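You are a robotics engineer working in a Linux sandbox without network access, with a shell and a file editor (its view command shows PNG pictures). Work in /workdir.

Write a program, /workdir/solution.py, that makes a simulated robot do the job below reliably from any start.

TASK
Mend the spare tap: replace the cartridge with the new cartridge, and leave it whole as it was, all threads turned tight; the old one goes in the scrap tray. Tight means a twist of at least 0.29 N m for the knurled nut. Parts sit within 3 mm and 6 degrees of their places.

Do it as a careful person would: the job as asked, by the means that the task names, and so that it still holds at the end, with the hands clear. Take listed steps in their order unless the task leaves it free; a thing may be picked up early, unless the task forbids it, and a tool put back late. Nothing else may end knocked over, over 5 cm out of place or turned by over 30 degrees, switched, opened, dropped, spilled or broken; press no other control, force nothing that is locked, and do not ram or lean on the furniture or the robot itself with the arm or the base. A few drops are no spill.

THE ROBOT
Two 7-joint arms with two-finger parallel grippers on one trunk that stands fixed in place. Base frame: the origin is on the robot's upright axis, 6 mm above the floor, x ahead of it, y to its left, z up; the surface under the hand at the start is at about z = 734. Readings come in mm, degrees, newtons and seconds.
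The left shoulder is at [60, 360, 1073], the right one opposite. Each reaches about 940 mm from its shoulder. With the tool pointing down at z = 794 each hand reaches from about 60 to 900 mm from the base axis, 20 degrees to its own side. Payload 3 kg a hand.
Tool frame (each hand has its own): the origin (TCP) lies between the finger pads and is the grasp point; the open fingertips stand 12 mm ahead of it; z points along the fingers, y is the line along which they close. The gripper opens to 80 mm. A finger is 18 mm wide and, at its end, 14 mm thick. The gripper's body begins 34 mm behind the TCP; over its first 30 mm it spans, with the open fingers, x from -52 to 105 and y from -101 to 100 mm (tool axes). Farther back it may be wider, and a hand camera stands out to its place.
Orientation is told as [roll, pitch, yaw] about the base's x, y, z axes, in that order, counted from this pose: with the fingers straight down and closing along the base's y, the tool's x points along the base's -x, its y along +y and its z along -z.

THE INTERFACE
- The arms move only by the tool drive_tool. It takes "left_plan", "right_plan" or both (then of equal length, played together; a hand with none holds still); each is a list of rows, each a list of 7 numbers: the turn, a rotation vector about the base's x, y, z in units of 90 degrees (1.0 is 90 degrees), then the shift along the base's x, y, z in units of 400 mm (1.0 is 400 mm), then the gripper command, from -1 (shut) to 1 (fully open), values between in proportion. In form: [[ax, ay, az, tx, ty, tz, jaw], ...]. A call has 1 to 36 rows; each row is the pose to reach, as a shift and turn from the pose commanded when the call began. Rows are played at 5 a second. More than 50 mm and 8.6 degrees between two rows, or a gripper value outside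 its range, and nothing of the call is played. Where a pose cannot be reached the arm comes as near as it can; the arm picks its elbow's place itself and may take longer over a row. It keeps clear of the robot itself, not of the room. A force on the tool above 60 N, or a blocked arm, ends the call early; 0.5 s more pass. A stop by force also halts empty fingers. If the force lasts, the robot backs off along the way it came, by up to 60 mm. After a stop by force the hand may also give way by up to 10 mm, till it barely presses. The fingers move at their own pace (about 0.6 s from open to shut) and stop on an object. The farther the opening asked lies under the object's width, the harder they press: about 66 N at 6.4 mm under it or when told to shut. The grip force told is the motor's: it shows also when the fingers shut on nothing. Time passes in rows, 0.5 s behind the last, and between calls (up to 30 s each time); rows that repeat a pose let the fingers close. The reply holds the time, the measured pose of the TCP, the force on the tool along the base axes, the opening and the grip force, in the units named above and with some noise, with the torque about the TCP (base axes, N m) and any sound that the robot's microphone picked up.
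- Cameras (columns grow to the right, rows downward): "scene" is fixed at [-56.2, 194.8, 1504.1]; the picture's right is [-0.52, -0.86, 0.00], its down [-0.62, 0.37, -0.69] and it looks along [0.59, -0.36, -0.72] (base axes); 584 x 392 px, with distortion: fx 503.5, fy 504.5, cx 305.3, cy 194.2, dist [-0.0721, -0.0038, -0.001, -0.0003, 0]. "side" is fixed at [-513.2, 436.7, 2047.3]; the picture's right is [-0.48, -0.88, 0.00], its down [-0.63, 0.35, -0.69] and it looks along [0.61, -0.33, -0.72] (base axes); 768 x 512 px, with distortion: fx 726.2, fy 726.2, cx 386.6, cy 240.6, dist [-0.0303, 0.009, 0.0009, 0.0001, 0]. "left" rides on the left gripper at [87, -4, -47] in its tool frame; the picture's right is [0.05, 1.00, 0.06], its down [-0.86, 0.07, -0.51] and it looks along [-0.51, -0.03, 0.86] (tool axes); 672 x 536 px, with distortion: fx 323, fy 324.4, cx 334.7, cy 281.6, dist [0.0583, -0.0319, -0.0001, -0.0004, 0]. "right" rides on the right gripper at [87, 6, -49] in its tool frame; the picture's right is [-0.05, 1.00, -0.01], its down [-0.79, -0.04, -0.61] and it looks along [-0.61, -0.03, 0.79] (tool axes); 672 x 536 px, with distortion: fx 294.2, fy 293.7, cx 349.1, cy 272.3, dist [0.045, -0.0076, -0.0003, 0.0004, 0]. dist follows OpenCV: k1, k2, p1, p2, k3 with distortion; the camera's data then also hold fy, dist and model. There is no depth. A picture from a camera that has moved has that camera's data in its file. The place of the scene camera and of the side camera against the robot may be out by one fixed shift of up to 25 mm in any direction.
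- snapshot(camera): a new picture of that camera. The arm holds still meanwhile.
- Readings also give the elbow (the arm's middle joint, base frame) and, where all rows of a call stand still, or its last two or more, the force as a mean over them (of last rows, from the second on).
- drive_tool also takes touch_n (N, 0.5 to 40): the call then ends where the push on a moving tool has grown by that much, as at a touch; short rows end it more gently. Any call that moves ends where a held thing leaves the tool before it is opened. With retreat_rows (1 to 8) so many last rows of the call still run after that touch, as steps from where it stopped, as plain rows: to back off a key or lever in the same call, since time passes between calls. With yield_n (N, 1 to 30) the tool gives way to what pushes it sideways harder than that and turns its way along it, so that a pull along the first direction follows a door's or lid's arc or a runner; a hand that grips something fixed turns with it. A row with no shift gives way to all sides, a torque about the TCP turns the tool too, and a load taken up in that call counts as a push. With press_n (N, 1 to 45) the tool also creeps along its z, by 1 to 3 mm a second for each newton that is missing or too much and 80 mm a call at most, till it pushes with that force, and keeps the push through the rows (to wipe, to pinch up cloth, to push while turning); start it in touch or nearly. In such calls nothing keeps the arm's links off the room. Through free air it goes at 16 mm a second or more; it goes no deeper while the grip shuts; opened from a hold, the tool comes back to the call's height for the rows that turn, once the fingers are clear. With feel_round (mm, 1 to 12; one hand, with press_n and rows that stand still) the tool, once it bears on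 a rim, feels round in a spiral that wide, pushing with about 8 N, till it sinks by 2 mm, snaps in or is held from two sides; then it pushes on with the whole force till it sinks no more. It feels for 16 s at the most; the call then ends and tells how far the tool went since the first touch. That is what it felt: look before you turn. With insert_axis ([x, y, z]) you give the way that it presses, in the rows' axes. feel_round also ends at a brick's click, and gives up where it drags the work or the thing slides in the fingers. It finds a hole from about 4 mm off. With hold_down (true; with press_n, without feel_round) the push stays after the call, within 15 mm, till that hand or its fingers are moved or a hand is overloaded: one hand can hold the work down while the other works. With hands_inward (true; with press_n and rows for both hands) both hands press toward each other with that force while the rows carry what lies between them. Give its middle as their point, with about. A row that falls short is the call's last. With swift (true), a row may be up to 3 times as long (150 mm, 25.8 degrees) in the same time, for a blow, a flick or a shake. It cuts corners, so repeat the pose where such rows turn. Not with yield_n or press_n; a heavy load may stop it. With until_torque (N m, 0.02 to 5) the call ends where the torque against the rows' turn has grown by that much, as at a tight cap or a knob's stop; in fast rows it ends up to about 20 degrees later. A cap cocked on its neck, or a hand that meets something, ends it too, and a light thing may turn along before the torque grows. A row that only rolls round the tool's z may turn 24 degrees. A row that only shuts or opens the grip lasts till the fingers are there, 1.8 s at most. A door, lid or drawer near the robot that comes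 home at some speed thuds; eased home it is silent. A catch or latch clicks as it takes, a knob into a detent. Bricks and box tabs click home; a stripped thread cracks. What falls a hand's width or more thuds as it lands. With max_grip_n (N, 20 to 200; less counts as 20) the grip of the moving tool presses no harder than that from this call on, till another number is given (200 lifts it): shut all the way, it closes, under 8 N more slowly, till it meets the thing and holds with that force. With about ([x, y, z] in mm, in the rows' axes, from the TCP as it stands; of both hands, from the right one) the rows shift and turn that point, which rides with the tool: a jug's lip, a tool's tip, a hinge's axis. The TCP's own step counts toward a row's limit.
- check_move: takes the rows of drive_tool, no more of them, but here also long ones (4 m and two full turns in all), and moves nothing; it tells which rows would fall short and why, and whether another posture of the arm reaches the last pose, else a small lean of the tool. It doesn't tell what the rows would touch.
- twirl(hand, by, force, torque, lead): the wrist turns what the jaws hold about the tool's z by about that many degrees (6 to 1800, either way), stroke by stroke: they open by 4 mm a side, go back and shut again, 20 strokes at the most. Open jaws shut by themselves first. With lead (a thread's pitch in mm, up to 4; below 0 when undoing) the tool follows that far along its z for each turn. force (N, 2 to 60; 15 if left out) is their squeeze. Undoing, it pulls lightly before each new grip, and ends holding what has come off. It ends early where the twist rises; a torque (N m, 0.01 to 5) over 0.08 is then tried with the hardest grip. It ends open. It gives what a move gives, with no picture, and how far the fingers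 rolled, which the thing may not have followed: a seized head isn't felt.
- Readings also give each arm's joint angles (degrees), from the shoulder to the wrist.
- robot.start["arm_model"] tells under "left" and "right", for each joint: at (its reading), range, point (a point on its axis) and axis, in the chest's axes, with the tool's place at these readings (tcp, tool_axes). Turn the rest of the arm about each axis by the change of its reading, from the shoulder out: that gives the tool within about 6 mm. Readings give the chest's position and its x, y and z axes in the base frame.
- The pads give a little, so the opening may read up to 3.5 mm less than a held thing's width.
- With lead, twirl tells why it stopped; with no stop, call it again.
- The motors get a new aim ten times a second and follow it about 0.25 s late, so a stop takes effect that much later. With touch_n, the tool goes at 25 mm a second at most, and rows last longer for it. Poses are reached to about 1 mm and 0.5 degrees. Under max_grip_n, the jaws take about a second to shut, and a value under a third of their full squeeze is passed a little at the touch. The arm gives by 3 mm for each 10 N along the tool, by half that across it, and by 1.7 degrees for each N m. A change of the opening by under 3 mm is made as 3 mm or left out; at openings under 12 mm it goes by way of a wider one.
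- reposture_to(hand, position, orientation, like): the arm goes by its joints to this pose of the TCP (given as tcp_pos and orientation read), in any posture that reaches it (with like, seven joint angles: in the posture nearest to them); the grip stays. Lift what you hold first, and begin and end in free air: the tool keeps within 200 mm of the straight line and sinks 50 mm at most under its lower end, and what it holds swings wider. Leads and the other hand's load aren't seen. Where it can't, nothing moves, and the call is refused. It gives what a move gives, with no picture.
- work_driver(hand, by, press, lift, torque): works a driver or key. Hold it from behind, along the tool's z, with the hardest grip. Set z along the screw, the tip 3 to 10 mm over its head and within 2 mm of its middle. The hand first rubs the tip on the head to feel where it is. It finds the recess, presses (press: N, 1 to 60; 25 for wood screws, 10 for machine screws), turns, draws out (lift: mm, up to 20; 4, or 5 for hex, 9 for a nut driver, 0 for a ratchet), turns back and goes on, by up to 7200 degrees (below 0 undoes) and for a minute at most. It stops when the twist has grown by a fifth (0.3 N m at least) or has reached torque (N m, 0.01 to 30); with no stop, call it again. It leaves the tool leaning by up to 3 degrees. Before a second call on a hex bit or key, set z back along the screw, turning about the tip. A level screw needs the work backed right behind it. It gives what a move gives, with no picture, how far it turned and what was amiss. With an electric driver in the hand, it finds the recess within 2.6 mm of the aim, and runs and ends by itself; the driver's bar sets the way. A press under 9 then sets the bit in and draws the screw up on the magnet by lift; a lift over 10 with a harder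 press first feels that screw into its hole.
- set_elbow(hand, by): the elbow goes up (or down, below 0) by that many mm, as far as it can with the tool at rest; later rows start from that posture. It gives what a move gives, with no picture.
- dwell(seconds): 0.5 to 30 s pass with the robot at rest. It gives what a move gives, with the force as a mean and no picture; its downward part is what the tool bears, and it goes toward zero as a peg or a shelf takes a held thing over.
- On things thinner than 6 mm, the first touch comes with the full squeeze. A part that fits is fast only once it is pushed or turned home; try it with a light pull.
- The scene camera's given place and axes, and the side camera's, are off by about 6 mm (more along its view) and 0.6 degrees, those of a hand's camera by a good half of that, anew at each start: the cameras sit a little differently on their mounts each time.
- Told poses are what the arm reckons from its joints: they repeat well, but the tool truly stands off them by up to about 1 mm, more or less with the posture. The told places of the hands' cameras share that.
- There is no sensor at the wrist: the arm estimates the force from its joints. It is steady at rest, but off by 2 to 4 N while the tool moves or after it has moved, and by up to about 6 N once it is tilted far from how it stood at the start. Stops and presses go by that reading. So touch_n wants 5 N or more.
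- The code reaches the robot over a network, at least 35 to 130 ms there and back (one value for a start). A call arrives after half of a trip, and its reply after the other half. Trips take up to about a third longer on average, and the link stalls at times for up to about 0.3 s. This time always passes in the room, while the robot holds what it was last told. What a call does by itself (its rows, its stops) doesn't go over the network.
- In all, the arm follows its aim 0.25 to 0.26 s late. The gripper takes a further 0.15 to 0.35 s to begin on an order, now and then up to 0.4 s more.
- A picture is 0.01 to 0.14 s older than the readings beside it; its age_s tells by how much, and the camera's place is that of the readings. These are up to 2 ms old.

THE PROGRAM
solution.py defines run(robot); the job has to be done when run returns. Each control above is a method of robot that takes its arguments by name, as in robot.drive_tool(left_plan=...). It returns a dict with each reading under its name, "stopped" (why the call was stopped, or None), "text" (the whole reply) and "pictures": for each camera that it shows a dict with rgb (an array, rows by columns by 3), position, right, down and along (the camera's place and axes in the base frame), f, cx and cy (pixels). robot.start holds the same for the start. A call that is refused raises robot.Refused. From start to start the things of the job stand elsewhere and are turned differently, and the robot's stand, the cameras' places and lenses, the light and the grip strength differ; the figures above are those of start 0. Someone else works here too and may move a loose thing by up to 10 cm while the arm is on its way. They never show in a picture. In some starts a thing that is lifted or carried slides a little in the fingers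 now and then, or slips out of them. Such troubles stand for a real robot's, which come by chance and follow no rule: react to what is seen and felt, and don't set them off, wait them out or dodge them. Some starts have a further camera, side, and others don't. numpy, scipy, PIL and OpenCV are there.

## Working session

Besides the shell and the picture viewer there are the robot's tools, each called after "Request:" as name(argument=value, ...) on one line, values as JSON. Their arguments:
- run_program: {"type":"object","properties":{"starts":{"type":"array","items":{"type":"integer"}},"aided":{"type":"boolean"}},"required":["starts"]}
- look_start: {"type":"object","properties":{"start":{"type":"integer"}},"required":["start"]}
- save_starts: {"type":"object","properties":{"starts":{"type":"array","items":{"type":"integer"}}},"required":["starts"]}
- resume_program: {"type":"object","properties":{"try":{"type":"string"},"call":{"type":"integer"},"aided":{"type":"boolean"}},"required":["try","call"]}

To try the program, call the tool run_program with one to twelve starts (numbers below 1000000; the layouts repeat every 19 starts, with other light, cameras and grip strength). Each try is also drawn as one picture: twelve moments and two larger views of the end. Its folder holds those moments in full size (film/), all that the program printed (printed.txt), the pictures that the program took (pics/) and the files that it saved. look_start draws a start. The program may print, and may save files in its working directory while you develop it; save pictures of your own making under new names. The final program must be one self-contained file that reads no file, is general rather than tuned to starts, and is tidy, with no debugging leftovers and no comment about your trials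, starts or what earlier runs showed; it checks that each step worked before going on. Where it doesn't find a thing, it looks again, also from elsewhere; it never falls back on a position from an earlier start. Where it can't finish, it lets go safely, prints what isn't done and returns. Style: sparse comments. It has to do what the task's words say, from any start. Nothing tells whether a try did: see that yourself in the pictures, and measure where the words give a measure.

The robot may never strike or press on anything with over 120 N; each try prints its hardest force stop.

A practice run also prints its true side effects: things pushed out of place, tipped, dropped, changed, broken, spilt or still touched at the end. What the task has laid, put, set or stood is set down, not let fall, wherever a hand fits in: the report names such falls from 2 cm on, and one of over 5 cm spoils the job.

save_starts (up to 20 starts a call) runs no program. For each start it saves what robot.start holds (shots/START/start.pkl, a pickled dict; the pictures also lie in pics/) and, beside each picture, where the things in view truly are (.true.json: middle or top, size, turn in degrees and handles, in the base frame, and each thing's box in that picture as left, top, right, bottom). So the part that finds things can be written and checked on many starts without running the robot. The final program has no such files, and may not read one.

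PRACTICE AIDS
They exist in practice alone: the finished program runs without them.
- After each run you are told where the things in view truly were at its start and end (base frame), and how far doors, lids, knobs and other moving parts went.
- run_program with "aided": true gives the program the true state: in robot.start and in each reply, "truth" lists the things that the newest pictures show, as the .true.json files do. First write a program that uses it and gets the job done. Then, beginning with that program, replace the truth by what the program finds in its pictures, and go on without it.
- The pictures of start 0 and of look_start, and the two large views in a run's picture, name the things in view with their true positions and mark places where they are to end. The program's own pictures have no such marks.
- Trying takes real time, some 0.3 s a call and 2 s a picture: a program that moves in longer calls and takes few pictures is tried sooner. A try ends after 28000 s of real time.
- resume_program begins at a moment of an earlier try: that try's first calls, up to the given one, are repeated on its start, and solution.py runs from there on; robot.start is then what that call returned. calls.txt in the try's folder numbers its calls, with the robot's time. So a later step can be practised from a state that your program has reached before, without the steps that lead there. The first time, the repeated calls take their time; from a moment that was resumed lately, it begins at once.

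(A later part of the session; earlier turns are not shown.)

```bash
cd /workdir && wc -l src/*.py && cat src/a_vision.py
```

```text
  449 src/a_vision.py
  157 src/b_hand.py
  146 src/c_bench.py
  578 src/d_job.py
 1330 total
"""Strips a mixer tap, swaps its cartridge and builds it up again.

Lengths are in mm, angles in degrees. Sizes are nominal and multiplied by the scale seen on the tap.
A yaw is the way a hand faces; a part has the yaw of a hand whose camera is on its lever or rib side.
"""
from contextlib import suppress
from dataclasses import dataclass
from functools import cached_property, reduce
from itertools import chain, combinations, product

import cv2
import numpy as np
from scipy.optimize import least_squares, minimize
from scipy.spatial import cKDTree
from scipy.spatial.transform import Rotation

X, Y, Z = np.eye(3)


def unit(v):
    return v / np.maximum(np.linalg.norm(v, axis=-1, keepdims=True), 1e-9)


def wrap(angle, span=360.0):
    return (angle + span / 2) % span - span / 2


def heading(yaw):
    a = np.radians(yaw)
    return np.stack([np.cos(a), np.sin(a), 0 * a], -1)


def bearing(v):
    return np.degrees(np.arctan2(v[1], v[0]))


def angle_of(cosine):
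    return np.degrees(np.arccos(np.clip(cosine, -1, 1)))


def turned(yaw, pitch=0.0, roll=0.0):
    return Rotation.from_euler('ZYX', [yaw, pitch, roll], degrees=True).as_matrix()


def at(xy, z):
    return np.array([xy[0], xy[1], z], float)


def apart(a, b):
    return np.linalg.norm(np.asarray(a)[..., :2] - np.asarray(b)[..., :2], axis=-1)


def spread(half, step):
    n = int(half / step)
    return step * np.arange(-n, n + 1)


def lattice(xs, ys, zs=(0.0,)):
    return np.stack(np.meshgrid(xs, ys, zs, indexing='ij'), -1).reshape(-1, 3).astype(float)


def hoop(radius, height):
    return radius * heading(np.arange(0, 360, 22.5)) + height * Z


def string(a, b):
    return np.linspace(a, b, 2 + int(np.linalg.norm(np.subtract(b, a)) / 8))


@dataclass
class Pose:
    pos: np.ndarray
    rot: np.ndarray
    score: float = 0.0

    @property
    def yaw(self):
        return bearing(self.rot[:, 1]) - 90

    @property
    def tilt(self):
        return angle_of(self.rot[2, 2])

    def place(self, points):
        return self.pos + points @ self.rot.T


class View:
    """A picture of a hand camera. mount is the shared correction of that camera's place and axes."""

    def __init__(self, picture, mount):
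        self.rgb, self.mount = np.ascontiguousarray(picture['rgb'], np.uint8), mount
        self.told_eye = np.array(picture['position'], float)
        self.told_axes = np.column_stack([picture['right'], picture['down'], picture['along']])
        self.f = picture['f']
        self.lens = np.array([[self.f, 0, picture['cx']], [0, picture.get('fy', self.f), picture['cy']], [0, 0, 1]])
        self.dist = np.array(picture.get('dist', np.zeros(5)), float)

    @property
    def eye(self):
        return self.told_eye + self.told_axes @ self.mount[:3]

    @property
    def axes(self):
        return self.told_axes @ cv2.Rodrigues(np.radians(self.mount[3:]))[0]

    def project(self, points):
        local = ((points - self.eye) @ self.axes).astype(np.float32)
        depth = np.maximum(local[..., 2], 1)
        x, y = local[..., 0] / depth, local[..., 1] / depth
        k1, k2, p1, p2 = self.dist[:4].tolist()
        r2 = np.minimum(x * x + y * y, 2.5)
        gain = 1 + r2 * (k1 + k2 * r2) + 2 * (p1 * y + p2 * x)
        (fx, _, cx), (_, fy, cy) = self.lens[:2].tolist()
        return np.stack([(x * gain + p2 * r2) * fx + cx, (y * gain + p1 * r2) * fy + cy], -1)

    def rays(self, pixels):
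        flat = cv2.undistortPoints(np.asarray(pixels, float).reshape(-1, 1, 2), self.lens, self.dist)[:, 0]
        return unit(np.column_stack([flat, np.ones(len(flat))])) @ self.axes.T

    def read(self, image, points):
        """Values of an image at rows by columns of points in the room; nan outside the picture."""
        return cv2.remap(image, self.project(points), None, cv2.INTER_LINEAR, borderValue=(np.nan,) * 4)

    @cached_property
    def smooth(self):
        return cv2.GaussianBlur(self.rgb.astype(np.float32), (0, 0), 0.7)

    @cached_property
    def tone(self):
        """Logarithms of brightness, of red over green and of blue over green."""
        r, g, b = cv2.split(np.log(cv2.GaussianBlur(self.smooth, (0, 0), 0.8) + 4))
        return cv2.merge([(r + g + b) / 3, r - g, b - g])

    @cached_property
    def edges(self):
        """Doubled-angle gradient, of length near 1 on the crest of any clear edge."""
        gx, gy = cv2.Scharr(self.smooth, -1, 1, 0), cv2.Scharr(self.smooth, -1, 0, 1)
        energy = (gx * gx + gy * gy).sum(2)
        crest = cv2.dilate(energy, np.ones((5, 5))) + 5 * float(np.percentile(energy, 35)) + 1
        return cv2.merge([(gx * gx - gy * gy).sum(2) / crest, (2 * gx * gy).sum(2) / crest])

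    @cached_property
    def features(self):
        grey = cv2.cvtColor(self.rgb, cv2.COLOR_RGB2GRAY)
        grey = cv2.convertScaleAbs(grey, alpha=200 / max(np.percentile(grey, 95), 1))
        spots, marks = cv2.SIFT_create(3000, contrastThreshold=0.012).detectAndCompute(grey, None)
        return np.array([spot.pt for spot in spots]) - 0.25, marks


class Shape:
    """The edges of a thing standing on its origin, each with the normals of the faces that show it."""

    def __init__(self, gap=1.5):
        self.gap, self.points, self.walls = gap, np.zeros((0, 4, 3)), []

    def add(self, *columns):
        self.points = np.vstack([self.points, np.stack(np.broadcast_arrays(*columns), 1)])
        return self

    def rim(self, radius, height, face, wall=True, side=0.0):
        angles = np.linspace(0, 360, max(18, int(6.3 * radius / self.gap)), endpoint=False)
        out = heading(angles)
        return self.add(radius * out + height * Z + side * Y, heading(angles + 90), face * Z, wall * out)

    def wall(self, radius, low, high):
        self.walls += [(radius, h) for h in np.arange(low + 1, high - 0.5, self.gap)]
        return self

    def line(self, a, b, face, other):
        a, b = np.array(a, float), np.array(b, float)
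        return self.add(np.linspace(a, b, 3 + int(np.linalg.norm(b - a) / self.gap))[1:-1], unit(b - a), face, other)

    def slab(self, half_x, half_y, height, face=1):
        for out, along in ((half_x * X, half_y * Y), (half_y * Y, half_x * X)):
            for middle in (height * Z + out, height * Z - out):
                self.line(middle - along, middle + along, face * Z, face * Z)
        return self

    def post(self, half, low, high):
        for x, y in ((1, 1), (1, -1), (-1, 1), (-1, -1)):
            self.line((x * half, y * half, low), (x * half, y * half, high), x * X, y * Y)
        return self.slab(half, half, high)

    def outline(self, eye):
        facing = np.einsum('nkj,nj->nk', self.points[:, 2:], unit(eye - self.points[:, 0]))
        shown = self.points[facing.max(1) > 0.08]
        radius, height = np.reshape(self.walls, (-1, 2)).T
        swing = angle_of(radius / max(np.hypot(*eye[:2]), 1e-6))
        limbs = [(radius[:, None] * heading(bearing(eye) + way * swing) + height[:, None] * Z)[swing > 20]
                 for way in (1, -1)]
        return np.vstack([shown[:, 0], *limbs]), np.vstack([shown[:, 1], np.tile(Z, (2 * len(limbs[0]), 1))])


def agreement(shape, scale, views, pos, rot, shifts=np.zeros((1, 3))):
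    """How well the pictures' edges follow the shape at each shift from a pose; about 0.6 for a match."""
    total, count = 0.0, 0
    for view in views:
        points, along = shape.outline((view.eye - pos) @ rot / scale)
        points = pos + scale * points @ rot.T
        u, v = unit(view.project(points + 0.5 * along @ rot.T) - view.project(points)).T
        normals = np.column_stack([v * v - u * u, -2 * u * v]).ravel()
        if len(points):
            found = view.read(view.edges, points + shifts[:, None])
            total = total + np.nan_to_num(found).reshape(len(shifts), -1) @ normals
            count += len(points)
    return total / max(count, 1) + np.zeros(len(shifts))


def refine(shape, scale, views, pose, ways=(X, Y), spins=()):
    """The best pose nearby, free to shift along ways and to turn about spins."""
    def moved(x):
        turn = np.radians(3 * x[len(ways):] @ np.reshape(spins, (-1, 3)))
        return pose.pos + x[:len(ways)] @ np.array(ways), cv2.Rodrigues(turn)[0] @ pose.rot

    n = len(ways) + len(spins)
    best = minimize(lambda x: -agreement(shape, scale, views, *moved(x))[0], np.zeros(n), method='Nelder-Mead',
                    options=dict(initial_simplex=0.6 * np.eye(n + 1, n, -1), xatol=0.03, fatol=1e-3))
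    return Pose(*moved(best.x), -best.fun)


def search(shape, scale, views, starts, reach, rise=0.0, spins=(), keep=4):
    """The best pose within reach (sideways) and rise (upright) of any of the starting poses."""
    found = []
    for start in starts:
        step = 1.3 * np.mean([np.linalg.norm(start.pos - view.eye) / view.f for view in views])
        tile = min(reach, 20.0)
        shifts = lattice(spread(tile, step), spread(tile, step), spread(rise, step))
        tiles = spread(reach + tile - 1, 2 * tile) if tile else [0.0]
        for middle in start.pos + lattice(tiles, tiles):
            for some in np.array_split(shifts, 1 + len(shifts) // 4000):
                scores = agreement(shape, scale, views, middle, start.rot, some)
                found.append(Pose(middle + some[scores.argmax()], start.rot, scores.max()))
    found.sort(key=lambda pose: -pose.score)
    ways = [X, Y] * bool(reach) + [Z] * bool(rise)
    return max((refine(shape, scale, views, pose, ways, spins) for pose in found[:keep]), key=lambda p: p.score)


def all_round(pose, step, half=180):
    return [Pose(pose.pos, turned(yaw) @ pose.rot) for yaw in spread(half, step)]


def point_cloud(views):
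    """Points of textured surfaces, triangulated between all pairs of pictures."""
    cloud = [np.zeros((0, 3))]
    for a, b in combinations([view for view in views if len(view.features[0]) > 1], 2):
        matches = cv2.BFMatcher().knnMatch(a.features[1], b.features[1], k=2)
        pairs = np.array([(m.queryIdx, m.trainIdx) for m, n in matches if m.distance < 0.85 * n.distance])
        if not len(pairs):
            continue
        pa, pb = a.features[0][pairs[:, 0]], b.features[0][pairs[:, 1]]
        ra, rb, base = a.rays(pa), b.rays(pb), b.eye - a.eye
        cross = np.cross(ra, rb)
        sine2 = np.maximum((cross ** 2).sum(1), 1e-9)
        da, db = ((np.cross(base, ray) * cross).sum(1) / sine2 for ray in (rb, ra))
        meet = abs(cross @ base) / np.sqrt(sine2) < 0.004 * np.hypot(da, db)
        good = meet & (sine2 > 0.01) & (np.minimum(da, db) > 100) & (np.maximum(da, db) < 900) & (apart(pa, pb) > 3)
        cloud.append((a.eye + ra * da[:, None])[good])
    return np.vstack(cloud)


def hub_shape():
    return Shape().rim(16.85, 26, 1).rim(2.1, 26.1, 1, False, 3.96).rim(2.1, 26.1, 1, False, -3.96)


def handle_shape():
    shape = hub_shape().rim(20.7, 22, 1).wall(20.7, 0, 22).slab(5, 5, 0, -1)
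    for half, root, tip in ((6.5, 23.7, 32.2), (7.75, 22.4, 30.8)):
        shape.line((-24, half, root), (-82, half, tip), Z, -Z).line((-24, -half, root), (-82, -half, tip), Z, -Z)
    return shape.line((-85.5, -6, 31.5), (-85.5, 6, 31.5), Z, -Z)


def barrel_shape():
    shape = Shape().rim(17.2, 0.5, -1).wall(17.2, 0, 37.5).rim(17.1, 38, 1)
    return shape.rim(11.9, 39, 0).wall(11.8, 39, 49).rim(11.7, 49.3, 1)


def cartridge_shape():
    shape = barrel_shape().post(4.25, 50, 77)
    for y in (3.45, -3.45):
        shape.line((-19.9, y, 13.5), (-19.9, y, 35), -X, -X)
    return shape.line((-19.9, -3.4, 13.5), (-19.9, 3.4, 13.5), -X, -X)


def cup_shape(hole, height, brim, brim_height, radius, bore):
    shape = Shape().rim(hole, height, 1, False).rim(brim, brim_height, 1).wall(radius, 0, 0.92 * brim_height)
    return shape.rim(radius, 0, -1).rim(bore, 0, -1, False)


@dataclass(eq=False)
class Part:
    name: str
    seat: float  # height of its foot over the table when it is fitted
    height: float
    radius: float
    width: float  # between the jaws
    grip: float  # height of the grasp over its foot
    shape: Shape
    core: Shape = None  # the nearly round piece of a part that goes on one way only
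    squeeze: float = 200.0
    push: float = 7.0

    @property
    def middle(self):
        return min(self.height / 2, 24) * Z

    @cached_property
    def bulk(self):
        """Points that span the surface."""
        if self in CARTRIDGES:
            return np.vstack([hoop(17.5, 0), hoop(17.5, 19), hoop(17.5, 38), hoop(12, 50), hoop(6, 64), hoop(6, 77)])
        hoops = [hoop(self.radius, share * self.height) for share in (0, 0.45, 0.9)]
        return np.vstack(hoops + [hoop(0.8 * self.radius, self.height)] + [LEVER] * (self is HANDLE))

    @property
    def stances(self):
        """The pitch and roll of each way that it can rest on a table."""
        if self is HANDLE:
            return [(0, 0), (-24, 0), (3.6, 180), (-8.7, 90), (-8.7, -90)]
        return [(0, 0), (90, 0)] + [(0, 180)] * (self in (DOME, NUT))


HANDLE = Part('handle', 128.5, 26, 20.7, 40.25, 18, handle_shape(), hub_shape(), push=10)
DOME = Part('dome', 79.6, 48, 26.5, 52.2, 37, cup_shape(8.75, 48, 24.75, 45.9, 26.5, 24.7), push=10)
NUT = Part('nut', 82.4, 36.3, 23.5, 47, 29, cup_shape(12.4, 36.3, 22.5, 36.2, 23.5, 21), push=8)
RING = Part('ring', 106, 8.7, 17.3, 33.6, 6, cup_shape(13.1, 8.7, 17.3, 8.7, 17.3, 13.1), squeeze=30)
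OLD = Part('old cartridge', 67.5, 77, 17.2, 9, 66, cartridge_shape(), barrel_shape(), push=22)
NEW = Part('new cartridge', 67.5, 77, 17.2, 9, 66, cartridge_shape(), barrel_shape(), push=22)
CARTRIDGES = (OLD, NEW)
LEVER = np.vstack([string((-24, y, z), (-85, y, z + 8.6)) for y in (-8, 8) for z in (17, 23.7)])
PLATE = Shape(4.0).slab(44.3, 59, 19.1)
TRAY = Shape(3.0).slab(47.5, 47.5, 23.5)
PLATE_TOP, NECK_TOP, STEM_TOP, HUB_TOP = 19.1, 92.0, 144.5, 154.5
TRAY_FLOOR, TRAY_TOP = 3.5, 24.0
PITCH, TIGHT = 1.5, 0.29


class Chart:
    """The tones that some pictures show on a level square, as maps of the same grid."""
    CELL = 3.0

    def __init__(self, views, middle, half, images=None):
        cells = spread(half, self.CELL)
        self.points = (middle + lattice(cells, cells)).reshape(len(cells), len(cells), 3)
        images = images or [view.tone for view in views]
        self.tones = np.ma.masked_invalid([view.read(image, self.points) for view, image in zip(views, images)])

    def tint(self, weights, neutral):
        return np.ma.median((self.tones - neutral).dot(np.array(weights, float)), 0).filled(0).astype(np.float32)

    def blobs(self, tint, radius, count):
        """The middles of the patches of about that radius that stand out most from their surroundings."""
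        inner, outer = (cv2.GaussianBlur(tint, (0, 0), k * radius / self.CELL) for k in (0.6, 1.2))
        strength = inner - outer
        peaks = (strength == cv2.dilate(strength, np.ones((9, 9)))) & (strength > 0.01)
        return self.points[peaks][np.argsort(-strength[peaks])[:count]]


def table_height(cloud):
    levels = cloud[(cloud[:, 2] > 640) & (cloud[:, 2] < 840), 2]
    if len(levels) < 20:
        return None
    busiest = levels[(abs(levels - levels[:, None]) < 3).sum(1).argmax()]
    return np.median(levels[abs(levels - busiest) < 5])


def likely_handles(views, middle):
    """Poses that the handle may have over a wooden plate, the likeliest first."""
    chart = Chart(views, middle + PLATE_TOP * Z, 480)
    warmth = chart.tint((0, 1, -1), np.ma.median(chart.tones.reshape(-1, 3), 0))
    starts = [Pose(at(spot, middle[2] + HANDLE.seat), np.eye(3)) for spot in chart.blobs(warmth.clip(-0.1, 0.5), 55, 8)]
    return sorted((search(HANDLE.core, 1, views, [start], 40, 18) for start in starts), key=lambda pose: -pose.score)


def mat_round(views, tap, scale):
    """The mat's tone, its bare points, and how far each lies from anything that isn't mat."""
    chart = Chart(views, tap.pos, 320)
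    beyond = (abs((chart.points - tap.pos) @ tap.rot)[..., :2] / scale - (45, 59)).max(-1)
    border = (beyond > 15) & (beyond < 70)
    usual = np.ma.median(chart.tones[:, border], 1)
    off = chart.tones - usual[:, None, None]
    alike = (off[..., 0] > -0.5) & (off[..., 0] < 0.25) & (np.ma.hypot(off[..., 1], off[..., 2]) < 0.09)
    bare = (alike.mean(0).filled(0) > 0.45).astype(np.uint8)
    bare = cv2.morphologyEx(cv2.medianBlur(bare, 3), cv2.MORPH_OPEN, np.ones((7, 7)))
    labels = cv2.connectedComponents(bare)[1]
    bare &= np.isin(labels, labels[border & (beyond < 40)])
    room = chart.CELL * cv2.distanceTransform(bare, cv2.DIST_L2, 5)
    return np.ma.median(usual, 0).filled(0), chart.points[::3, ::3].reshape(-1, 3), room[::3, ::3].ravel()


def see_tray(views, middle, half, neutral):
    """The pose of the red scrap tray, or None."""
    chart = Chart(views, middle + TRAY_TOP / 2 * Z, half)
    red = chart.tint((0, 1, 0), neutral)
    for spot in chart.blobs(np.clip(red - 0.35, 0, 0.5), 50, 3):
        starts = all_round(Pose(at(spot, middle[2]), np.eye(3)), 3, 45)
        pose = max((search(TRAY, scale, views, starts, 20, spins=[Z], keep=2) for scale in 1 + spread(0.05, 0.025)),
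                   key=lambda pose: pose.score)
        inside = abs((chart.points - pose.pos) @ pose.rot)[..., :2].max(-1) < 42
        if pose.score > 0.25 and (red[inside] > 0.43).mean() > 0.35:
            return pose
    return None


def blue_spots(views, middle, neutral):
    chart = Chart(views, middle + 25 * Z, 420)
    blue = np.sort((chart.tones - neutral).dot(np.array([0, -1.0, 1])).filled(0), 0)
    return chart.blobs(blue[-(len(views) + 1) // 2:].mean(0).clip(0, None), 20, 4)


def changed_spots(before, after, middle, known):
    """Where pairs of pictures from the same places differ, apart from the known things."""
    changes = []
    for old, new in zip(before, after):
        change = new.tone - old.tone
        change = np.clip(abs(change - np.median(change, (0, 1))).max(2) / 0.15 - 0.4, 0, 1)
        for points in known:
            cv2.fillConvexPoly(change, cv2.convexHull(new.project(points).astype(np.int32)), np.nan)
        changes.append(change)
    chart = Chart(after, middle, 420, changes)
    votes = chart.tones.sum(0).filled(0) / (chart.tones.count(0) + 0.5)
    return chart.blobs(votes.astype(np.float32) ** 2, 22, 4)


def see_part(part, scale, views, spots):
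    """The pose of a part that rests in any way near one of some spots."""
    found = []
    for stance in part.stances:
        rest = turned(0, *stance)
        height = -scale * ((part.bulk - part.middle) @ rest[2]).min()
        rots = [turned(yaw) @ rest for yaw in spread(180 * (part is HANDLE or abs(rest[2, 2]) < 0.5), 6)]
        starts = [Pose(spot + height * Z - scale * rot @ part.middle, rot) for spot in spots for rot in rots]
        found.append(search(part.shape, scale, views, starts, 20, spins=[Z] * (len(rots) > 1)))
    resting = max(found, key=lambda pose: pose.score)
    leaning = max((refine(part.shape, scale, views, pose, (X, Y, Z), (X, Y, Z)) for pose in found), key=lambda p: p.score)
    return leaning if leaning.score > 1.25 * resting.score else resting


def blueness(view, points, neutral):
    return np.nan_to_num((view.read(view.tone, points[None]) - neutral) @ (0, -1, 1)).mean()


def rib_contrast(view, pose, scale, neutral):
    """How much of the blue of the new cartridge's barrel is missing where the pose puts the rib."""
    def blue(turn, radius):
        return blueness(view, pose.place(scale * (np.arange(19, 31)[:, None] * Z - radius * heading(turn))), neutral)

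    flanks = min(blue(-35, 17.2), blue(35, 17.2))
    return (flanks - blue(0, 19.9)) / max(flanks, 0.3)
```

```bash
cd /workdir && cat src/b_hand.py src/c_bench.py
```

```text
class Stuck(Exception):
    """The job can't go on."""


class Mishap(Exception):
    """A step went wrong and may be tried again after a fresh look."""


PLUMB = (0.0, 0.0)
FINGERTIPS = 11.9


class Hand:
    """One arm, moved by absolute poses [x, y, z, yaw, pitch, roll]; the yaw isn't wrapped."""
    REACH = 775.0

    def __init__(self, robot, side):
        self.robot, self.side, self.reply = robot, side, robot.start
        self.sign = 1 if side == 'left' else -1
        self.shoulder = np.array([60.0, 360.0 * self.sign])
        self.mount = np.zeros(6)
        self.aim = np.zeros(6)
        self.aim = self.reached
        self.lean, self.jaw = PLUMB, min(self.opening, 80.0)
        self.sounds = ''

    def read(self, name):
        return np.array(self.reply[f'{self.side}_{name}'], float)

    @property
    def reached(self):
        roll, pitch, yaw = self.read('orientation')
        return np.r_[self.pos, self.aim[3] + wrap(yaw - self.aim[3]), pitch, roll]

    @property
    def pos(self):
        return self.read('tcp_pos')

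    @property
    def rot(self):
        return turned(*self.reached[3:])

    @property
    def yaw(self):
        return self.aim[3]

    @property
    def opening(self):
        return float(self.read('opening'))

    @property
    def push(self):
        return self.read('wrist_force')[2]

    @property
    def twist(self):
        return self.read('ft_torque')[2]

    def spare_reach(self, xy):
        return self.REACH - apart(xy, self.shoulder)

    def within_reach(self, xy, spare=0.0):
        out = np.asarray(xy)[:2] - self.shoulder
        return self.shoulder + out * min(1, (self.REACH - spare) / np.linalg.norm(out))

    def yaw_range(self, xy):
        middle = bearing(np.asarray(xy)[:2] - self.shoulder) - 47 * self.sign
        return middle - 145, middle + 145

    def nearest_yaw(self, xy, yaw):
        """The direction within the wrist's range at that place that comes nearest."""
        low, high = self.yaw_range(xy)
        return np.clip((low + high) / 2 + wrap(yaw - (low + high) / 2), low, high)

    def can_face(self, xy, yaw):
        return abs(wrap(self.nearest_yaw(xy, yaw) - yaw)) < 0.1

    def plan(self, poses):
        spins = Rotation.from_euler('ZYX', poses[:, 3:], degrees=True) * Rotation.from_matrix(turned(*self.aim[3:]).T)
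        rows = np.column_stack([spins.as_rotvec(degrees=True) / 90, (poses - self.aim)[:, :3] / 400,
                                np.full(len(poses), self.jaw / 40 - 1)])
        return {self.side + '_plan': rows.tolist()}

    def can_reach(self, tcp, yaw, lean):
        goal = np.r_[tcp, yaw, lean]
        above = np.r_[at(tcp, max(self.aim[2], tcp[2] + 150)), yaw, lean]
        poses = np.vstack([np.linspace(self.aim, above, 9)[1:], goal])
        return 'fall short' not in self.robot.check_move(**self.plan(poses))['text']

    def move(self, xy=None, z=None, yaw=None, lean=None, jaw=None, step=35.0, hold=0, **options):
        """Goes there in a straight line; False if the robot stopped short."""
        self.lean = self.lean if lean is None else lean
        self.jaw = self.jaw if jaw is None else min(jaw, 80.0)
        goal = np.r_[(self.aim if xy is None else xy)[:2], self.aim[2] if z is None else z,
                     self.yaw if yaw is None else yaw, self.lean]
        while True:
            way = goal - self.aim
            count = int(np.ceil(max(np.linalg.norm(way[:3]) / step, abs(way[3:]).sum() / 8, 1)))
            shares = np.minimum(np.arange(1, count + hold + 1) / count, 1)[:36]
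            shares = shares[shares * abs(way[3:]).sum() < 170]
            self.reply = self.robot.drive_tool(**self.plan(self.aim + shares[:, None] * way), **options)
            text = self.reply['text']
            self.sounds += ''.join(line for line in text.splitlines() if 'heard' in line)
            if self.reply['stopped'] or 'out of reach' in text:
                self.aim = self.reached
                if 'left the tool' in text:
                    raise Mishap('it slipped out of the fingers')
                return False
            self.aim = self.aim + shares[-1] * way
            if shares[-1] == 1:
                return True

    def go(self, *pose, **options):
        if not self.move(*pose, **options):
            raise Mishap(f'the {self.side} arm was stopped on its way')

    def settle(self, tcp, yaw, **options):
        """Goes to a pose in free air and takes out what the arm falls short by."""
        for _ in range(3):
            self.go(tcp, tcp[2], yaw, hold=1, **options)
            miss = abs(self.reached - self.aim)
            if miss[:2].max() < 0.45 and miss[2] < 1 and miss[3:].max() < 0.45:
                break
            self.aim = self.reached

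    def back_off(self, by, **options):
        goal = self.aim[:3] + by * turned(*self.aim[3:])[:, 2]
        return self.move(goal, goal[2], **options)

    def look(self):
        return View(self.robot.snapshot(camera=self.side)['pictures'][self.side], self.mount)

    def stow(self):
        self.move(z=max(self.aim[2], 1080))
        self.move((330, 540 * self.sign), 1150, 0, PLUMB, jaw=80, step=45)


def gripper_boxes(opening):
    """Lower and upper corners of pads, fingers, body, camera and wrist, with x the way the hand faces and z up."""
    spans = ((-9, 9, opening / 2 + 15, -12, 6), (-11, 11, opening / 2 + 27, 6, 34), (-22, 22, 103, 34, 60),
             (-33, 33, 103, 60, 100), (-105, 52, 21, 44, 56), (-116, 52, 21, 56, 100), (-65, 65, 103, 100, 300))
    return np.array([((back, -half, low), (front, half, high)) for back, front, half, low, high in spans], np.float32)


def clearance(obstacles, tcps, rot, opening):
    """The least gap between the gripper and some points, for each place of the TCP."""
    x, y, z = (np.float32(obstacles @ axis) - np.float32(np.atleast_2d(tcps) @ axis)[:, None] for axis in rot.T)
    gaps = [reduce(np.maximum, (low[0] - x, x - high[0], abs(y) - high[1], low[2] - z, z - high[2])).min(1)
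            for low, high in gripper_boxes(opening)]
    return np.min(gaps, 0)


def gripper_bottom(ups, opening):
    """The height of the gripper's lowest corner over the TCP, for each vertical given in its axes."""
    return (gripper_boxes(opening) * np.reshape(ups, (-1, 1, 1, 3))).min(2).sum(2).min(1)


class Bench:
    """What is known of the table, and the choices that follow from it."""

    def __init__(self, tap, scale):
        self.tap, self.scale = tap, scale
        self.tray = self.neutral = self.mat = self.room = None
        self.cloud = np.zeros((0, 3))
        self.places = {}

    def level(self, height):
        return self.tap.pos[2] + height * self.scale

    def seat(self, part):
        return Pose(at(self.tap.pos, self.level(part.seat)), self.tap.rot)

    def grip_height(self, part):
        return max(part.grip * self.scale, FINGERTIPS + 1.4, (STEM_TOP - part.seat) * self.scale - 30)

    def gape(self, part):
        return min(part.width * self.scale + 22, 80)

    def in_tray(self, point, half=42):
        return abs((point - self.tray.pos) @ self.tray.rot)[:2].max() < half

    def floors(self, spot):
        """The points under a spot on which a part may rest."""
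        beyond = (abs((spot - self.tap.pos) @ self.tap.rot)[:2] / self.scale - (45, 59)).max()
        heights = [TRAY_FLOOR * self.in_tray(spot)] + [PLATE_TOP] * int(beyond < 15)
        return [at(spot, self.level(height)) for height in heights]

    def note_surroundings(self, views):
        cloud = np.unique(np.round(point_cloud(views) / 6) * 6, axis=0)
        cloud = cloud[cKDTree(cloud).query_ball_point(cloud, 22, return_length=True) >= 4]
        keep = (abs((cloud - self.tap.pos) @ self.tap.rot + 40 * X)[:, :2] - (115, 75)).max(1) > 0
        keep &= (cloud[:, 2] > self.level(28)) & (apart(cloud, self.tap.pos) < 520)
        for pose, radius, height in ((self.tray, 80, 45), (self.places[NEW], 35, 100)):
            keep &= (apart(cloud, pose.pos) > radius) | (cloud[:, 2] > self.level(height))
        self.cloud = np.unique(np.round(cloud[keep] / 12) * 12, axis=0)

    def stack(self, but=None):
        """Points of the tap's body and of the parts that are on it."""
        points = [hoop(27, height) for height in (20, 40, 60, 80)] + [hoop(21, NECK_TOP)]
        points += [part.bulk + part.seat * Z for part in (HANDLE, DOME, NUT, *CARTRIDGES)
                   if part not in self.places and part is not but]
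        return self.tap.place(self.scale * np.vstack(points))

    def loose(self, but=None):
        return [pose.place(self.scale * part.bulk) for part, pose in self.places.items() if part is not but]

    def obstacles(self, but=None):
        plate = lattice(spread(45, 11), spread(60, 12), [PLATE_TOP])
        spout = [string((-30, y, z), (-132, y, z)) for y in (-11, 11) for z in (55, 82)]
        things = [self.tap.place(self.scale * np.vstack([plate, *spout])), self.stack(but), self.cloud]
        if self.tray:
            rim = lattice(spread(48, 12), spread(48, 12), [TRAY_TOP])
            things.append(self.tray.place(rim[abs(rim[:, :2]).max(1) > 40]))
            if OLD not in self.places and but is not OLD:
                things.append(self.tray.place(OLD.bulk + TRAY_FLOOR * Z))
        return np.vstack(things + self.loose(but))

    def base(self, part, hold, rot):
        """From the TCP to the point that would rest on a table under the middle of a held part."""
        return at(rot @ hold.place(self.scale * part.middle), (hold.place(self.scale * part.bulk) @ rot[2]).min())

    def free_spots(self, hands, part, hold, lean):
        """Spots and yaws with room for a held part and the open hand, the best first."""
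        obstacles, gape = self.obstacles(part), self.gape(part)
        near, choices = cKDTree(obstacles[obstacles[:, 2] < self.level(100), :2]), []
        if part is OLD and hands[0].spare_reach(self.tray.pos) > -12:
            spots = self.tray.place(lattice(spread(15, 5), spread(15, 5), [TRAY_FLOOR]))
            merit = 20 * np.minimum(hands[0].spare_reach(spots), 5) - 3 * apart(spots, self.tray.pos)
        else:
            reach = np.min([hand.spare_reach(self.mat) for hand in hands], 0)
            usable = (self.room > part.radius * self.scale + 6) & (reach > 10)
            usable &= near.query(self.mat[:, :2])[0] > part.radius * self.scale + 4
            spots = self.mat[usable]
            merit = (0.5 * np.minimum(self.room, 50) + np.minimum(reach, 90))[usable] - apart(spots, self.tap.pos)
        for yaw in np.linspace(*hands[0].yaw_range(self.tap.pos), 21)[2:-2] if len(spots) else ():
            rot = turned(yaw, *lean)
            tcps = spots - self.base(part, hold, rot)
            margin = near.query((tcps[:, None] + hold.place(self.scale * part.bulk[::2]) @ rot.T)[..., :2])[0].min(1)
            gap = np.minimum(margin, clearance(obstacles, tcps, rot, gape))
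            axis = rot @ hold.rot[:, 2]
            later = turned(bearing(axis), 50) if axis[2] < 0.5 else turned(yaw)
            later_gap = np.minimum(clearance(obstacles, tcps, later, gape), hands[-1].spare_reach(tcps + 200 * later[:, 2]))
            worth = (merit + 40 * np.minimum(gap, 12) + 10 * np.minimum(later_gap, 12) + 2 * np.minimum(margin, 25)
                     - 0.1 * abs(yaw - hands[0].yaw))
            if gap[worth.argmax()] > 1:
                choices.append((worth.max(), spots[worth.argmax()], yaw))
        return [choice[1:] for choice in sorted(choices, key=lambda choice: -choice[0])]

    def grip_yaw(self, hand, part):
        """The yaw at which to take a standing part straight from above, or None."""
        pose = self.places[part]
        if pose.tilt > 6 or hand.spare_reach(pose.pos) < 0:
            return None
        if part in CARTRIDGES:
            turns = [(quarter + off, 4 * abs(off) + 200 * (not hand.can_face(self.tap.pos, self.tap.yaw + quarter)))
                     for quarter in (0, 90, -90, 180) for off in spread(24, 12)]
        else:
            turns = [(turn, abs(turn) * (part is HANDLE)) for turn in spread(45 if part is HANDLE else 180, 15)]
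            turns += [(180 + turn, 60 + abs(turn)) for turn in spread(45, 15)]
        obstacles, choices = self.obstacles(part), []
        for turn, cost in turns:
            yaw = hand.nearest_yaw(pose.pos, pose.yaw + turn)
            gap = clearance(obstacles, pose.pos + self.grip_height(part) * Z, turned(yaw), self.gape(part))[0]
            fits = part is not HANDLE or hand.can_face(self.tap.pos, self.tap.yaw + turn)
            if gap > 1 and fits and hand.can_face(pose.pos, pose.yaw + turn):
                choices.append((25 * min(gap, 8) - cost - 0.1 * abs(wrap(turn)), yaw))
        return max(choices)[1] if choices else None

    def leaning_grasps(self, part):
        """Grasps across a part as it lies, each with the lean that brings it nearest to standing; the best first."""
        pose, gape = self.places[part], self.gape(part)
        obstacles = np.vstack([self.obstacles(part)] + [pose.place(self.scale * LEVER)] * (part is HANDLE))
        body = pose.place(self.scale * part.bulk)
        floor = self.floors(pose.pos)[0][2]
        leans = lattice(spread(60, 4), spread(32, 4))[:, :2]
        ups = np.array([turned(0, *lean)[2] for lean in leans])
        bottoms = gripper_bottom(ups, gape)
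        sides = heading(np.array([81, -81]) if part is HANDLE else spread(180, 10))
        heights = [part.grip] if part in CARTRIDGES else np.linspace(5, part.grip, 3)
        choices = []
        for turn, tip in product(spread(180, 15)[1:], spread(180, 5)[1:]):
            rot = pose.rot @ turned(turn, tip)
            if rot[2, 2] < 0.38:
                continue
            inner = ups @ rot.T @ pose.rot
            standing, lying = angle_of(inner[:, 2]), angle_of((inner @ sides.T).max(1))
            gain = np.where(standing < 20, 300 - 4 * standing, np.where(lying < 20, -3 * lying, -np.inf))
            gain -= 0.3 * abs(leans).sum(1) + 0.3 * angle_of(rot[2, 2]) + 40 * abs(rot[2, 1])
            options = []
            for height, back in product(heights, (0, 4, 8)):
                tcp = pose.place(self.scale * height * Z) + back * rot[:, 2]
                gap = tcp[2] + gripper_bottom(rot[2], gape)[0] - floor
                later = bottoms - ((body - tcp) @ rot @ ups.T).min(0)
                worth = np.where(later > 0.5, gain + 6 * np.minimum(later, 4), -np.inf)
                if gap > 0.5 and np.isfinite(worth.max()):
                    room = clearance(obstacles, tcp, rot, gape)[0]
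                    if room > 1:
                        options.append((worth.max() + 8 * min(gap, 3) + 6 * min(room, 7) - 0.3 * back ** 2,
                                        Pose(tcp, rot), tuple(leans[worth.argmax()])))
            choices += sorted(options, key=lambda option: -option[0])[:1]
        return sorted(choices, key=lambda choice: -choice[0])
```

```bash
cd /workdir && sed -n 1,300p src/d_job.py
```

```text
SEEN, SURE = 0.22, 0.33


class Job:
    def __init__(self, robot):
        self.fitter, self.helper = Hand(robot, 'left'), Hand(robot, 'right')
        self.hand = self.fitter
        self.bench = self.before = None
        self.held = self.hold = None
        self.seats = {}

    # Getting about

    def use(self, hand):
        if hand is not self.hand:
            self.hand.stow()
            self.hand = hand

    def safe_height(self, path):
        rots = [turned(*pose[3:]) for pose in path]
        lows = [gripper_bottom(rot[2], 80)[0] for rot in rots] + [self.base(rot)[2] for rot in rots if self.held]
        least = self.bench.stack(self.held)[:, 2].max() + 14 - min(lows)
        if not self.held:
            least = max(least, self.bench.level(HUB_TOP) + 35)
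        obstacles = self.bench.obstacles(self.held)
        for height in least + np.arange(0, 180, 15):
            if all(clearance(obstacles, at(pose, height), rot, 80)[0] > 8 for pose, rot in zip(path, rots)):
                break
        return height

    def fly(self, xy, yaw, z=None, lean=PLUMB, jaw=None):
        """Rises clear of everything, crosses over and then takes the given height."""
        hand, step = self.hand, 22 if self.held else 40
        goal = np.r_[at(xy, hand.aim[2]), yaw, lean]
        height = self.safe_height(np.linspace(hand.aim, goal, 12))
        z = height if z is None else z
        if abs(goal - hand.aim).max() > 8:
            if hand.aim[2] < height - 1:
                hand.go(z=height, step=25)
            if z < height - 1:
                hand.go(xy, height, yaw, lean, jaw, step)
        hand.go(xy, z, yaw, lean, jaw, step, hold=1)

    # Looking

    def look_at(self, xy, yaw=None, z=None):
        hand = self.hand
        xy = hand.within_reach(xy, 15)
        self.fly(xy, hand.nearest_yaw(xy, hand.yaw if yaw is None else yaw), z)
        return hand.look()

    def look_round(self, xy, count, z=None):
        low, high = self.hand.yaw_range(xy)
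        yaws = np.linspace(low + 25, high - 25, count)
        order = 1 if abs(yaws[0] - self.hand.yaw) < abs(yaws[-1] - self.hand.yaw) else -1
        return [self.look_at(xy, yaw, z) for yaw in yaws[::order]][::order]

    def overview(self):
        self.use(self.fitter)
        self.hand.go(z=self.bench.level(0) + 300, jaw=80)
        return self.look_round(self.bench.tap.pos, 4, self.bench.level(0) + 300)

    def sweeps(self):
        """Rows of pictures from high over the table."""
        for x, ys in ((430, (260, 130, 0, -130)), (560, (-130, 0, 130, 260)), (300, (390, 190, -10, -210))):
            self.hand.move(z=max(self.hand.aim[2], 1080), jaw=80)
            views = []
            for y in ys:
                self.hand.move((x, y), 1080, 0, step=45, hold=1)
                views.append(self.hand.look())
            yield views

    def survey(self):
        self.helper.stow()
        for views in self.sweeps():
            table = table_height(point_cloud(views))
            ahead = np.mean([view.eye for view in views], 0) + 200 * X
            guesses = [] if table is None else likely_handles(views, at(ahead, table))
            if any(self.find_tap(guess.pos) for guess in guesses[:3]):
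                return self.map_table(views)
        raise Stuck('the tap was not found')

    def find_tap(self, guess):
        """Looks at the handle from several sides, which also shows how the camera sits on the hand."""
        hand = self.hand
        top = guess + HANDLE.height * Z
        hand.move(hand.within_reach(top, 30), top[2] + 135, 0, step=45, hold=1)
        views = [hand.look()]
        hub = search(HANDLE.core, 1, views, all_round(Pose(guess, np.eye(3)), 30, 60), 20, 14, [Z])
        if hub.score < 0.42 or hand.spare_reach(guess) < 0:
            return False
        sights = [views[0].project(hub.pos + HANDLE.height * Z)]
        ray = views[0].rays(sights[0])[0]
        top = views[0].eye + ray * (top[2] - views[0].eye[2]) / ray[2]
        low, high = hand.yaw_range(top)
        for yaw, rise in ((low + 130, 110), (low + 20, 110), (low + 70, 50), (high - 130, 45), (high - 20, 45), (0, 42)):
            hand.go(top, top[2] + rise, yaw, hold=1)
            view = hand.look()
            seen = search(HANDLE.core, 1, [view], [Pose(top - HANDLE.height * Z, hub.rot)], 14, 12)
            if seen.score > 0.35:
                views.append(view)
                sights.append(view.project(seen.pos + HANDLE.height * Z))
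                top = self.adjust_camera(views, sights, top)
        if len(views) < 5:
            return False

        hand.settle(top + 32 * Z, 0, jaw=0)
        hand.go(hold=3)
        for _ in range(3):
            if hand.move(z=top[2] - 2, step=1.6, touch_n=6):
                raise Stuck('the handle was not where it was seen')
            if hand.pos[2] < top[2] + 22:
                break
        top = self.adjust_camera(views, sights, at(top, hand.pos[2] - FINGERTIPS), felt=True)
        hand.go(z=top[2] + 40)
        hand.go(jaw=80)

        fits = []
        for scale in 1 + spread(0.14, 0.008):
            foot = Pose(top - scale * HUB_TOP * Z, hub.rot)
            fits += [(agreement(PLATE, scale, views, foot.pos, start.rot)[0], scale, start)
                     for start in all_round(foot, 1, 12)]
        _, scale, plate = max(fits, key=lambda fit: fit[0])
        plate = refine(PLATE, scale, views, plate, [Z], [Z])
        scale = (top[2] - plate.pos[2] - scale * PLATE_TOP) / (HUB_TOP - PLATE_TOP)
        handle = top - scale * HANDLE.height * Z
        rot = max((turned(plate.yaw + quarter) for quarter in (0, 90, 180, 270)),
                  key=lambda rot: agreement(HANDLE.shape, scale, views, handle, rot)[0])
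        self.bench = Bench(Pose(top - scale * HUB_TOP * Z, rot), scale)
        return plate.score > SEEN

    def adjust_camera(self, views, sights, point, felt=False):
        mount = self.hand.mount

        def misses(x):
            mount[:] = x[:6]
            seen = [view.project(x[6:]) - sight for view, sight in zip(views, sights)]
            return np.r_[np.ravel(seen), 0.13 * x[:3], 1.6 * x[3:6], (5 if felt else 0.02) * (x[8] - point[2])]

        def slopes(x):
            return np.column_stack([(misses(x + d) - misses(x - d)) / 0.2 for d in 0.1 * np.eye(9)])

        best = least_squares(misses, np.r_[mount, point], slopes, loss='soft_l1').x
        mount[:] = best[:6]
        return best[6:]

    def map_table(self, views):
        bench = self.bench
        self.before = self.overview()
        views = views + self.before
        bench.neutral, bench.mat, bench.room = mat_round(views, bench.tap, bench.scale)
        self.find_tray(chain([views], self.sweeps()))
        starts = [Pose(at(spot, bench.level(0)), np.eye(3)) for spot in blue_spots(views, bench.tap.pos, bench.neutral)]
        bench.places[NEW] = search(NEW.core, bench.scale, views, starts + [bench.tap], 20)
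        bench.note_surroundings(views)

    def find_tray(self, looks):
        for views in looks:
            tray = see_tray(views, self.bench.tap.pos, 450, self.bench.neutral)
            if tray:
                self.bench.tray = tray
                return
        raise Mishap('the scrap tray was not found')

    def tray_looks(self):
        yield [self.hand.look()]
        yield self.look_round(self.bench.tray.pos, 3)
        yield self.look_round(self.bench.tap.pos, 4, self.bench.level(0) + 300)

    def on_tap(self, part):
        """The part's pose if it is seen on the tap's axis."""
        self.use(self.fitter)
        bench, start = self.bench, self.bench.seat(part)
        start.pos[2] += 10
        for turn in (0, -50, 40):
            z = bench.level(max(part.seat + part.height + 12, STEM_TOP)) + 24
            view = self.look_at(start.pos, start.yaw + turn, z)
            pose = search(part.core if part in CARTRIDGES and turn else part.shape, bench.scale, [view], [start], 0, 14)
            if pose.score > SEEN:
                return pose
        return None

    def find(self, part):
        """Looks for a part where it was left, and then all over the table."""
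        self.use(self.fitter)
        bench = self.bench
        last = bench.places.get(part)
        pose = self.find_standing(part, last) if last and last.tilt < 25 else None
        if last and (pose is None or pose.score < SURE):
            pose = self.inspect(part, last.place(bench.scale * part.middle))
        if pose is None or pose.score < SURE:
            pose = max([self.hunt(part)] + [pose] * bool(pose), key=lambda seen: seen.score)
        if pose.score < SEEN:
            raise Mishap('it was not found')
        bench.places[part] = pose
        return pose

    def find_standing(self, part, last):
        scale, views = self.bench.scale, [self.look_at(last.pos, last.yaw)]
        floor = min(self.bench.floors(last.pos), key=lambda point: abs(point[2] - last.pos[2]))
        starts = all_round(Pose(floor, turned(last.yaw)), 30, 75 * (part is HANDLE))
        pose = search(part.core or part.shape, scale, views, starts, 18, spins=[Z] * (part is HANDLE))
        if part.core:
            whole = search(part.shape, scale, views, all_round(pose, 3), 0.5, spins=[Z], keep=8)
            return Pose(whole.pos, whole.rot, max(pose.score, whole.score))
        return pose

    def inspect(self, part, spot):
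        bench, views = self.bench, self.look_round(spot, 3)
        pose = see_part(part, bench.scale, views, bench.floors(spot))
        barrel = pose.place(bench.scale * (part.middle + hoop(8, -8)))
        blue = max(blueness(view, barrel, bench.neutral) for view in views) > 0.25
        if part in CARTRIDGES and blue != (part is NEW):
            pose.score = 0.0
        return pose

    def suspects(self, part):
        bench, views = self.bench, self.overview()
        if part is NEW:
            for some in chain([views], self.sweeps()):
                yield from blue_spots(some, bench.tap.pos, bench.neutral)[:2]
        else:
            known = [bench.stack(part), bench.seat(HANDLE).place(bench.scale * HANDLE.bulk), *bench.loose(part)]
            yield from changed_spots(self.before, views, bench.tap.pos + part.middle, known)

    def hunt(self, part):
        best = Pose(self.bench.tap.pos, np.eye(3))
        for spot in self.suspects(part):
            best = max(best, self.inspect(part, spot), key=lambda pose: pose.score)
            if best.score > SURE:
                break
        return best

    def find_rib(self):
        """Looks at the sides of the square stem in turn, till the rib faces the camera."""
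        bench, pose = self.bench, self.bench.places[NEW]
        yaws = pose.yaw + np.array([0, 90, 180, 270])
        contrasts = np.array([0.0 if self.hand.can_face(pose.pos, yaw) else 0.3 for yaw in yaws])
        for k in np.flatnonzero(contrasts == 0):
            if contrasts.max() < 0.55:
                view = self.look_at(pose.pos, yaws[k])
                seen = search(NEW.core, bench.scale, [view], [Pose(pose.pos, turned(yaws[k]))], 6)
                if seen.score < SEEN:
                    raise Mishap('it was no longer there')
                contrasts[k] = rib_contrast(view, seen, bench.scale, bench.neutral)
        bench.places[NEW] = Pose(pose.pos, turned(yaws[contrasts.argmax()]))

    # Holding

    def base(self, rot):
        return self.bench.base(self.held, self.hold, rot)

    @property
    def foot(self):
        return self.hand.pos + self.base(self.hand.rot)

    @property
    def load(self):
        return Pose(self.hand.pos + self.hand.rot @ self.hold.pos, self.hand.rot @ self.hold.rot)

    @load.setter
    def load(self, pose):
        self.hold = Pose((pose.pos - self.hand.pos) @ self.hand.rot, self.hand.rot.T @ pose.rot, pose.score)

    def gripping(self, part):
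        return -3.5 < self.hand.opening - part.width * self.bench.scale < 4

    def clamp(self, part):
        self.hand.move(jaw=0, hold=6 if part.squeeze < 200 else 4, max_grip_n=part.squeeze)
        if not self.gripping(part):
            self.hand.move(hold=5)
        if not self.gripping(part):
            raise Mishap('the fingers did not close on it')

    def grasp(self, part, pose, tcp, yaw):
        """Comes down along the fingers and takes the part."""
        hand = self.hand
        back = turned(yaw, *hand.lean)[:, 2]
        hand.settle(tcp + back * ((hand.aim[:3] - tcp) @ back), yaw, jaw=self.bench.gape(part))
        if not any(hand.move(tcp, tcp[2], yaw, step=5, touch_n=force) or np.linalg.norm(hand.pos - tcp) < 2.5
                   for force in (8, 12)):
            raise Mishap('the fingers met something')
        self.clamp(part)
        self.held, self.load = part, pose
        self.bench.places.pop(part, None)

    def measure_hold(self):
        """Sees how the held part sits in the fingers, where it may have slid."""
        part, scale = self.held, self.bench.scale
        if not self.gripping(part):
            raise Mishap('it slipped out of the fingers')
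        views = [self.hand.look()]
        pose = search(part.core or part.shape, scale, views, [Pose(self.load.pos - 4 * Z, self.load.rot)], 6, 11)
        if part.core:
            pose = search(part.shape, scale, views, all_round(pose, 1.5, 12), 0.4, 0.4, [Z])
        if pose.score > SEEN:
            self.load = pose
```

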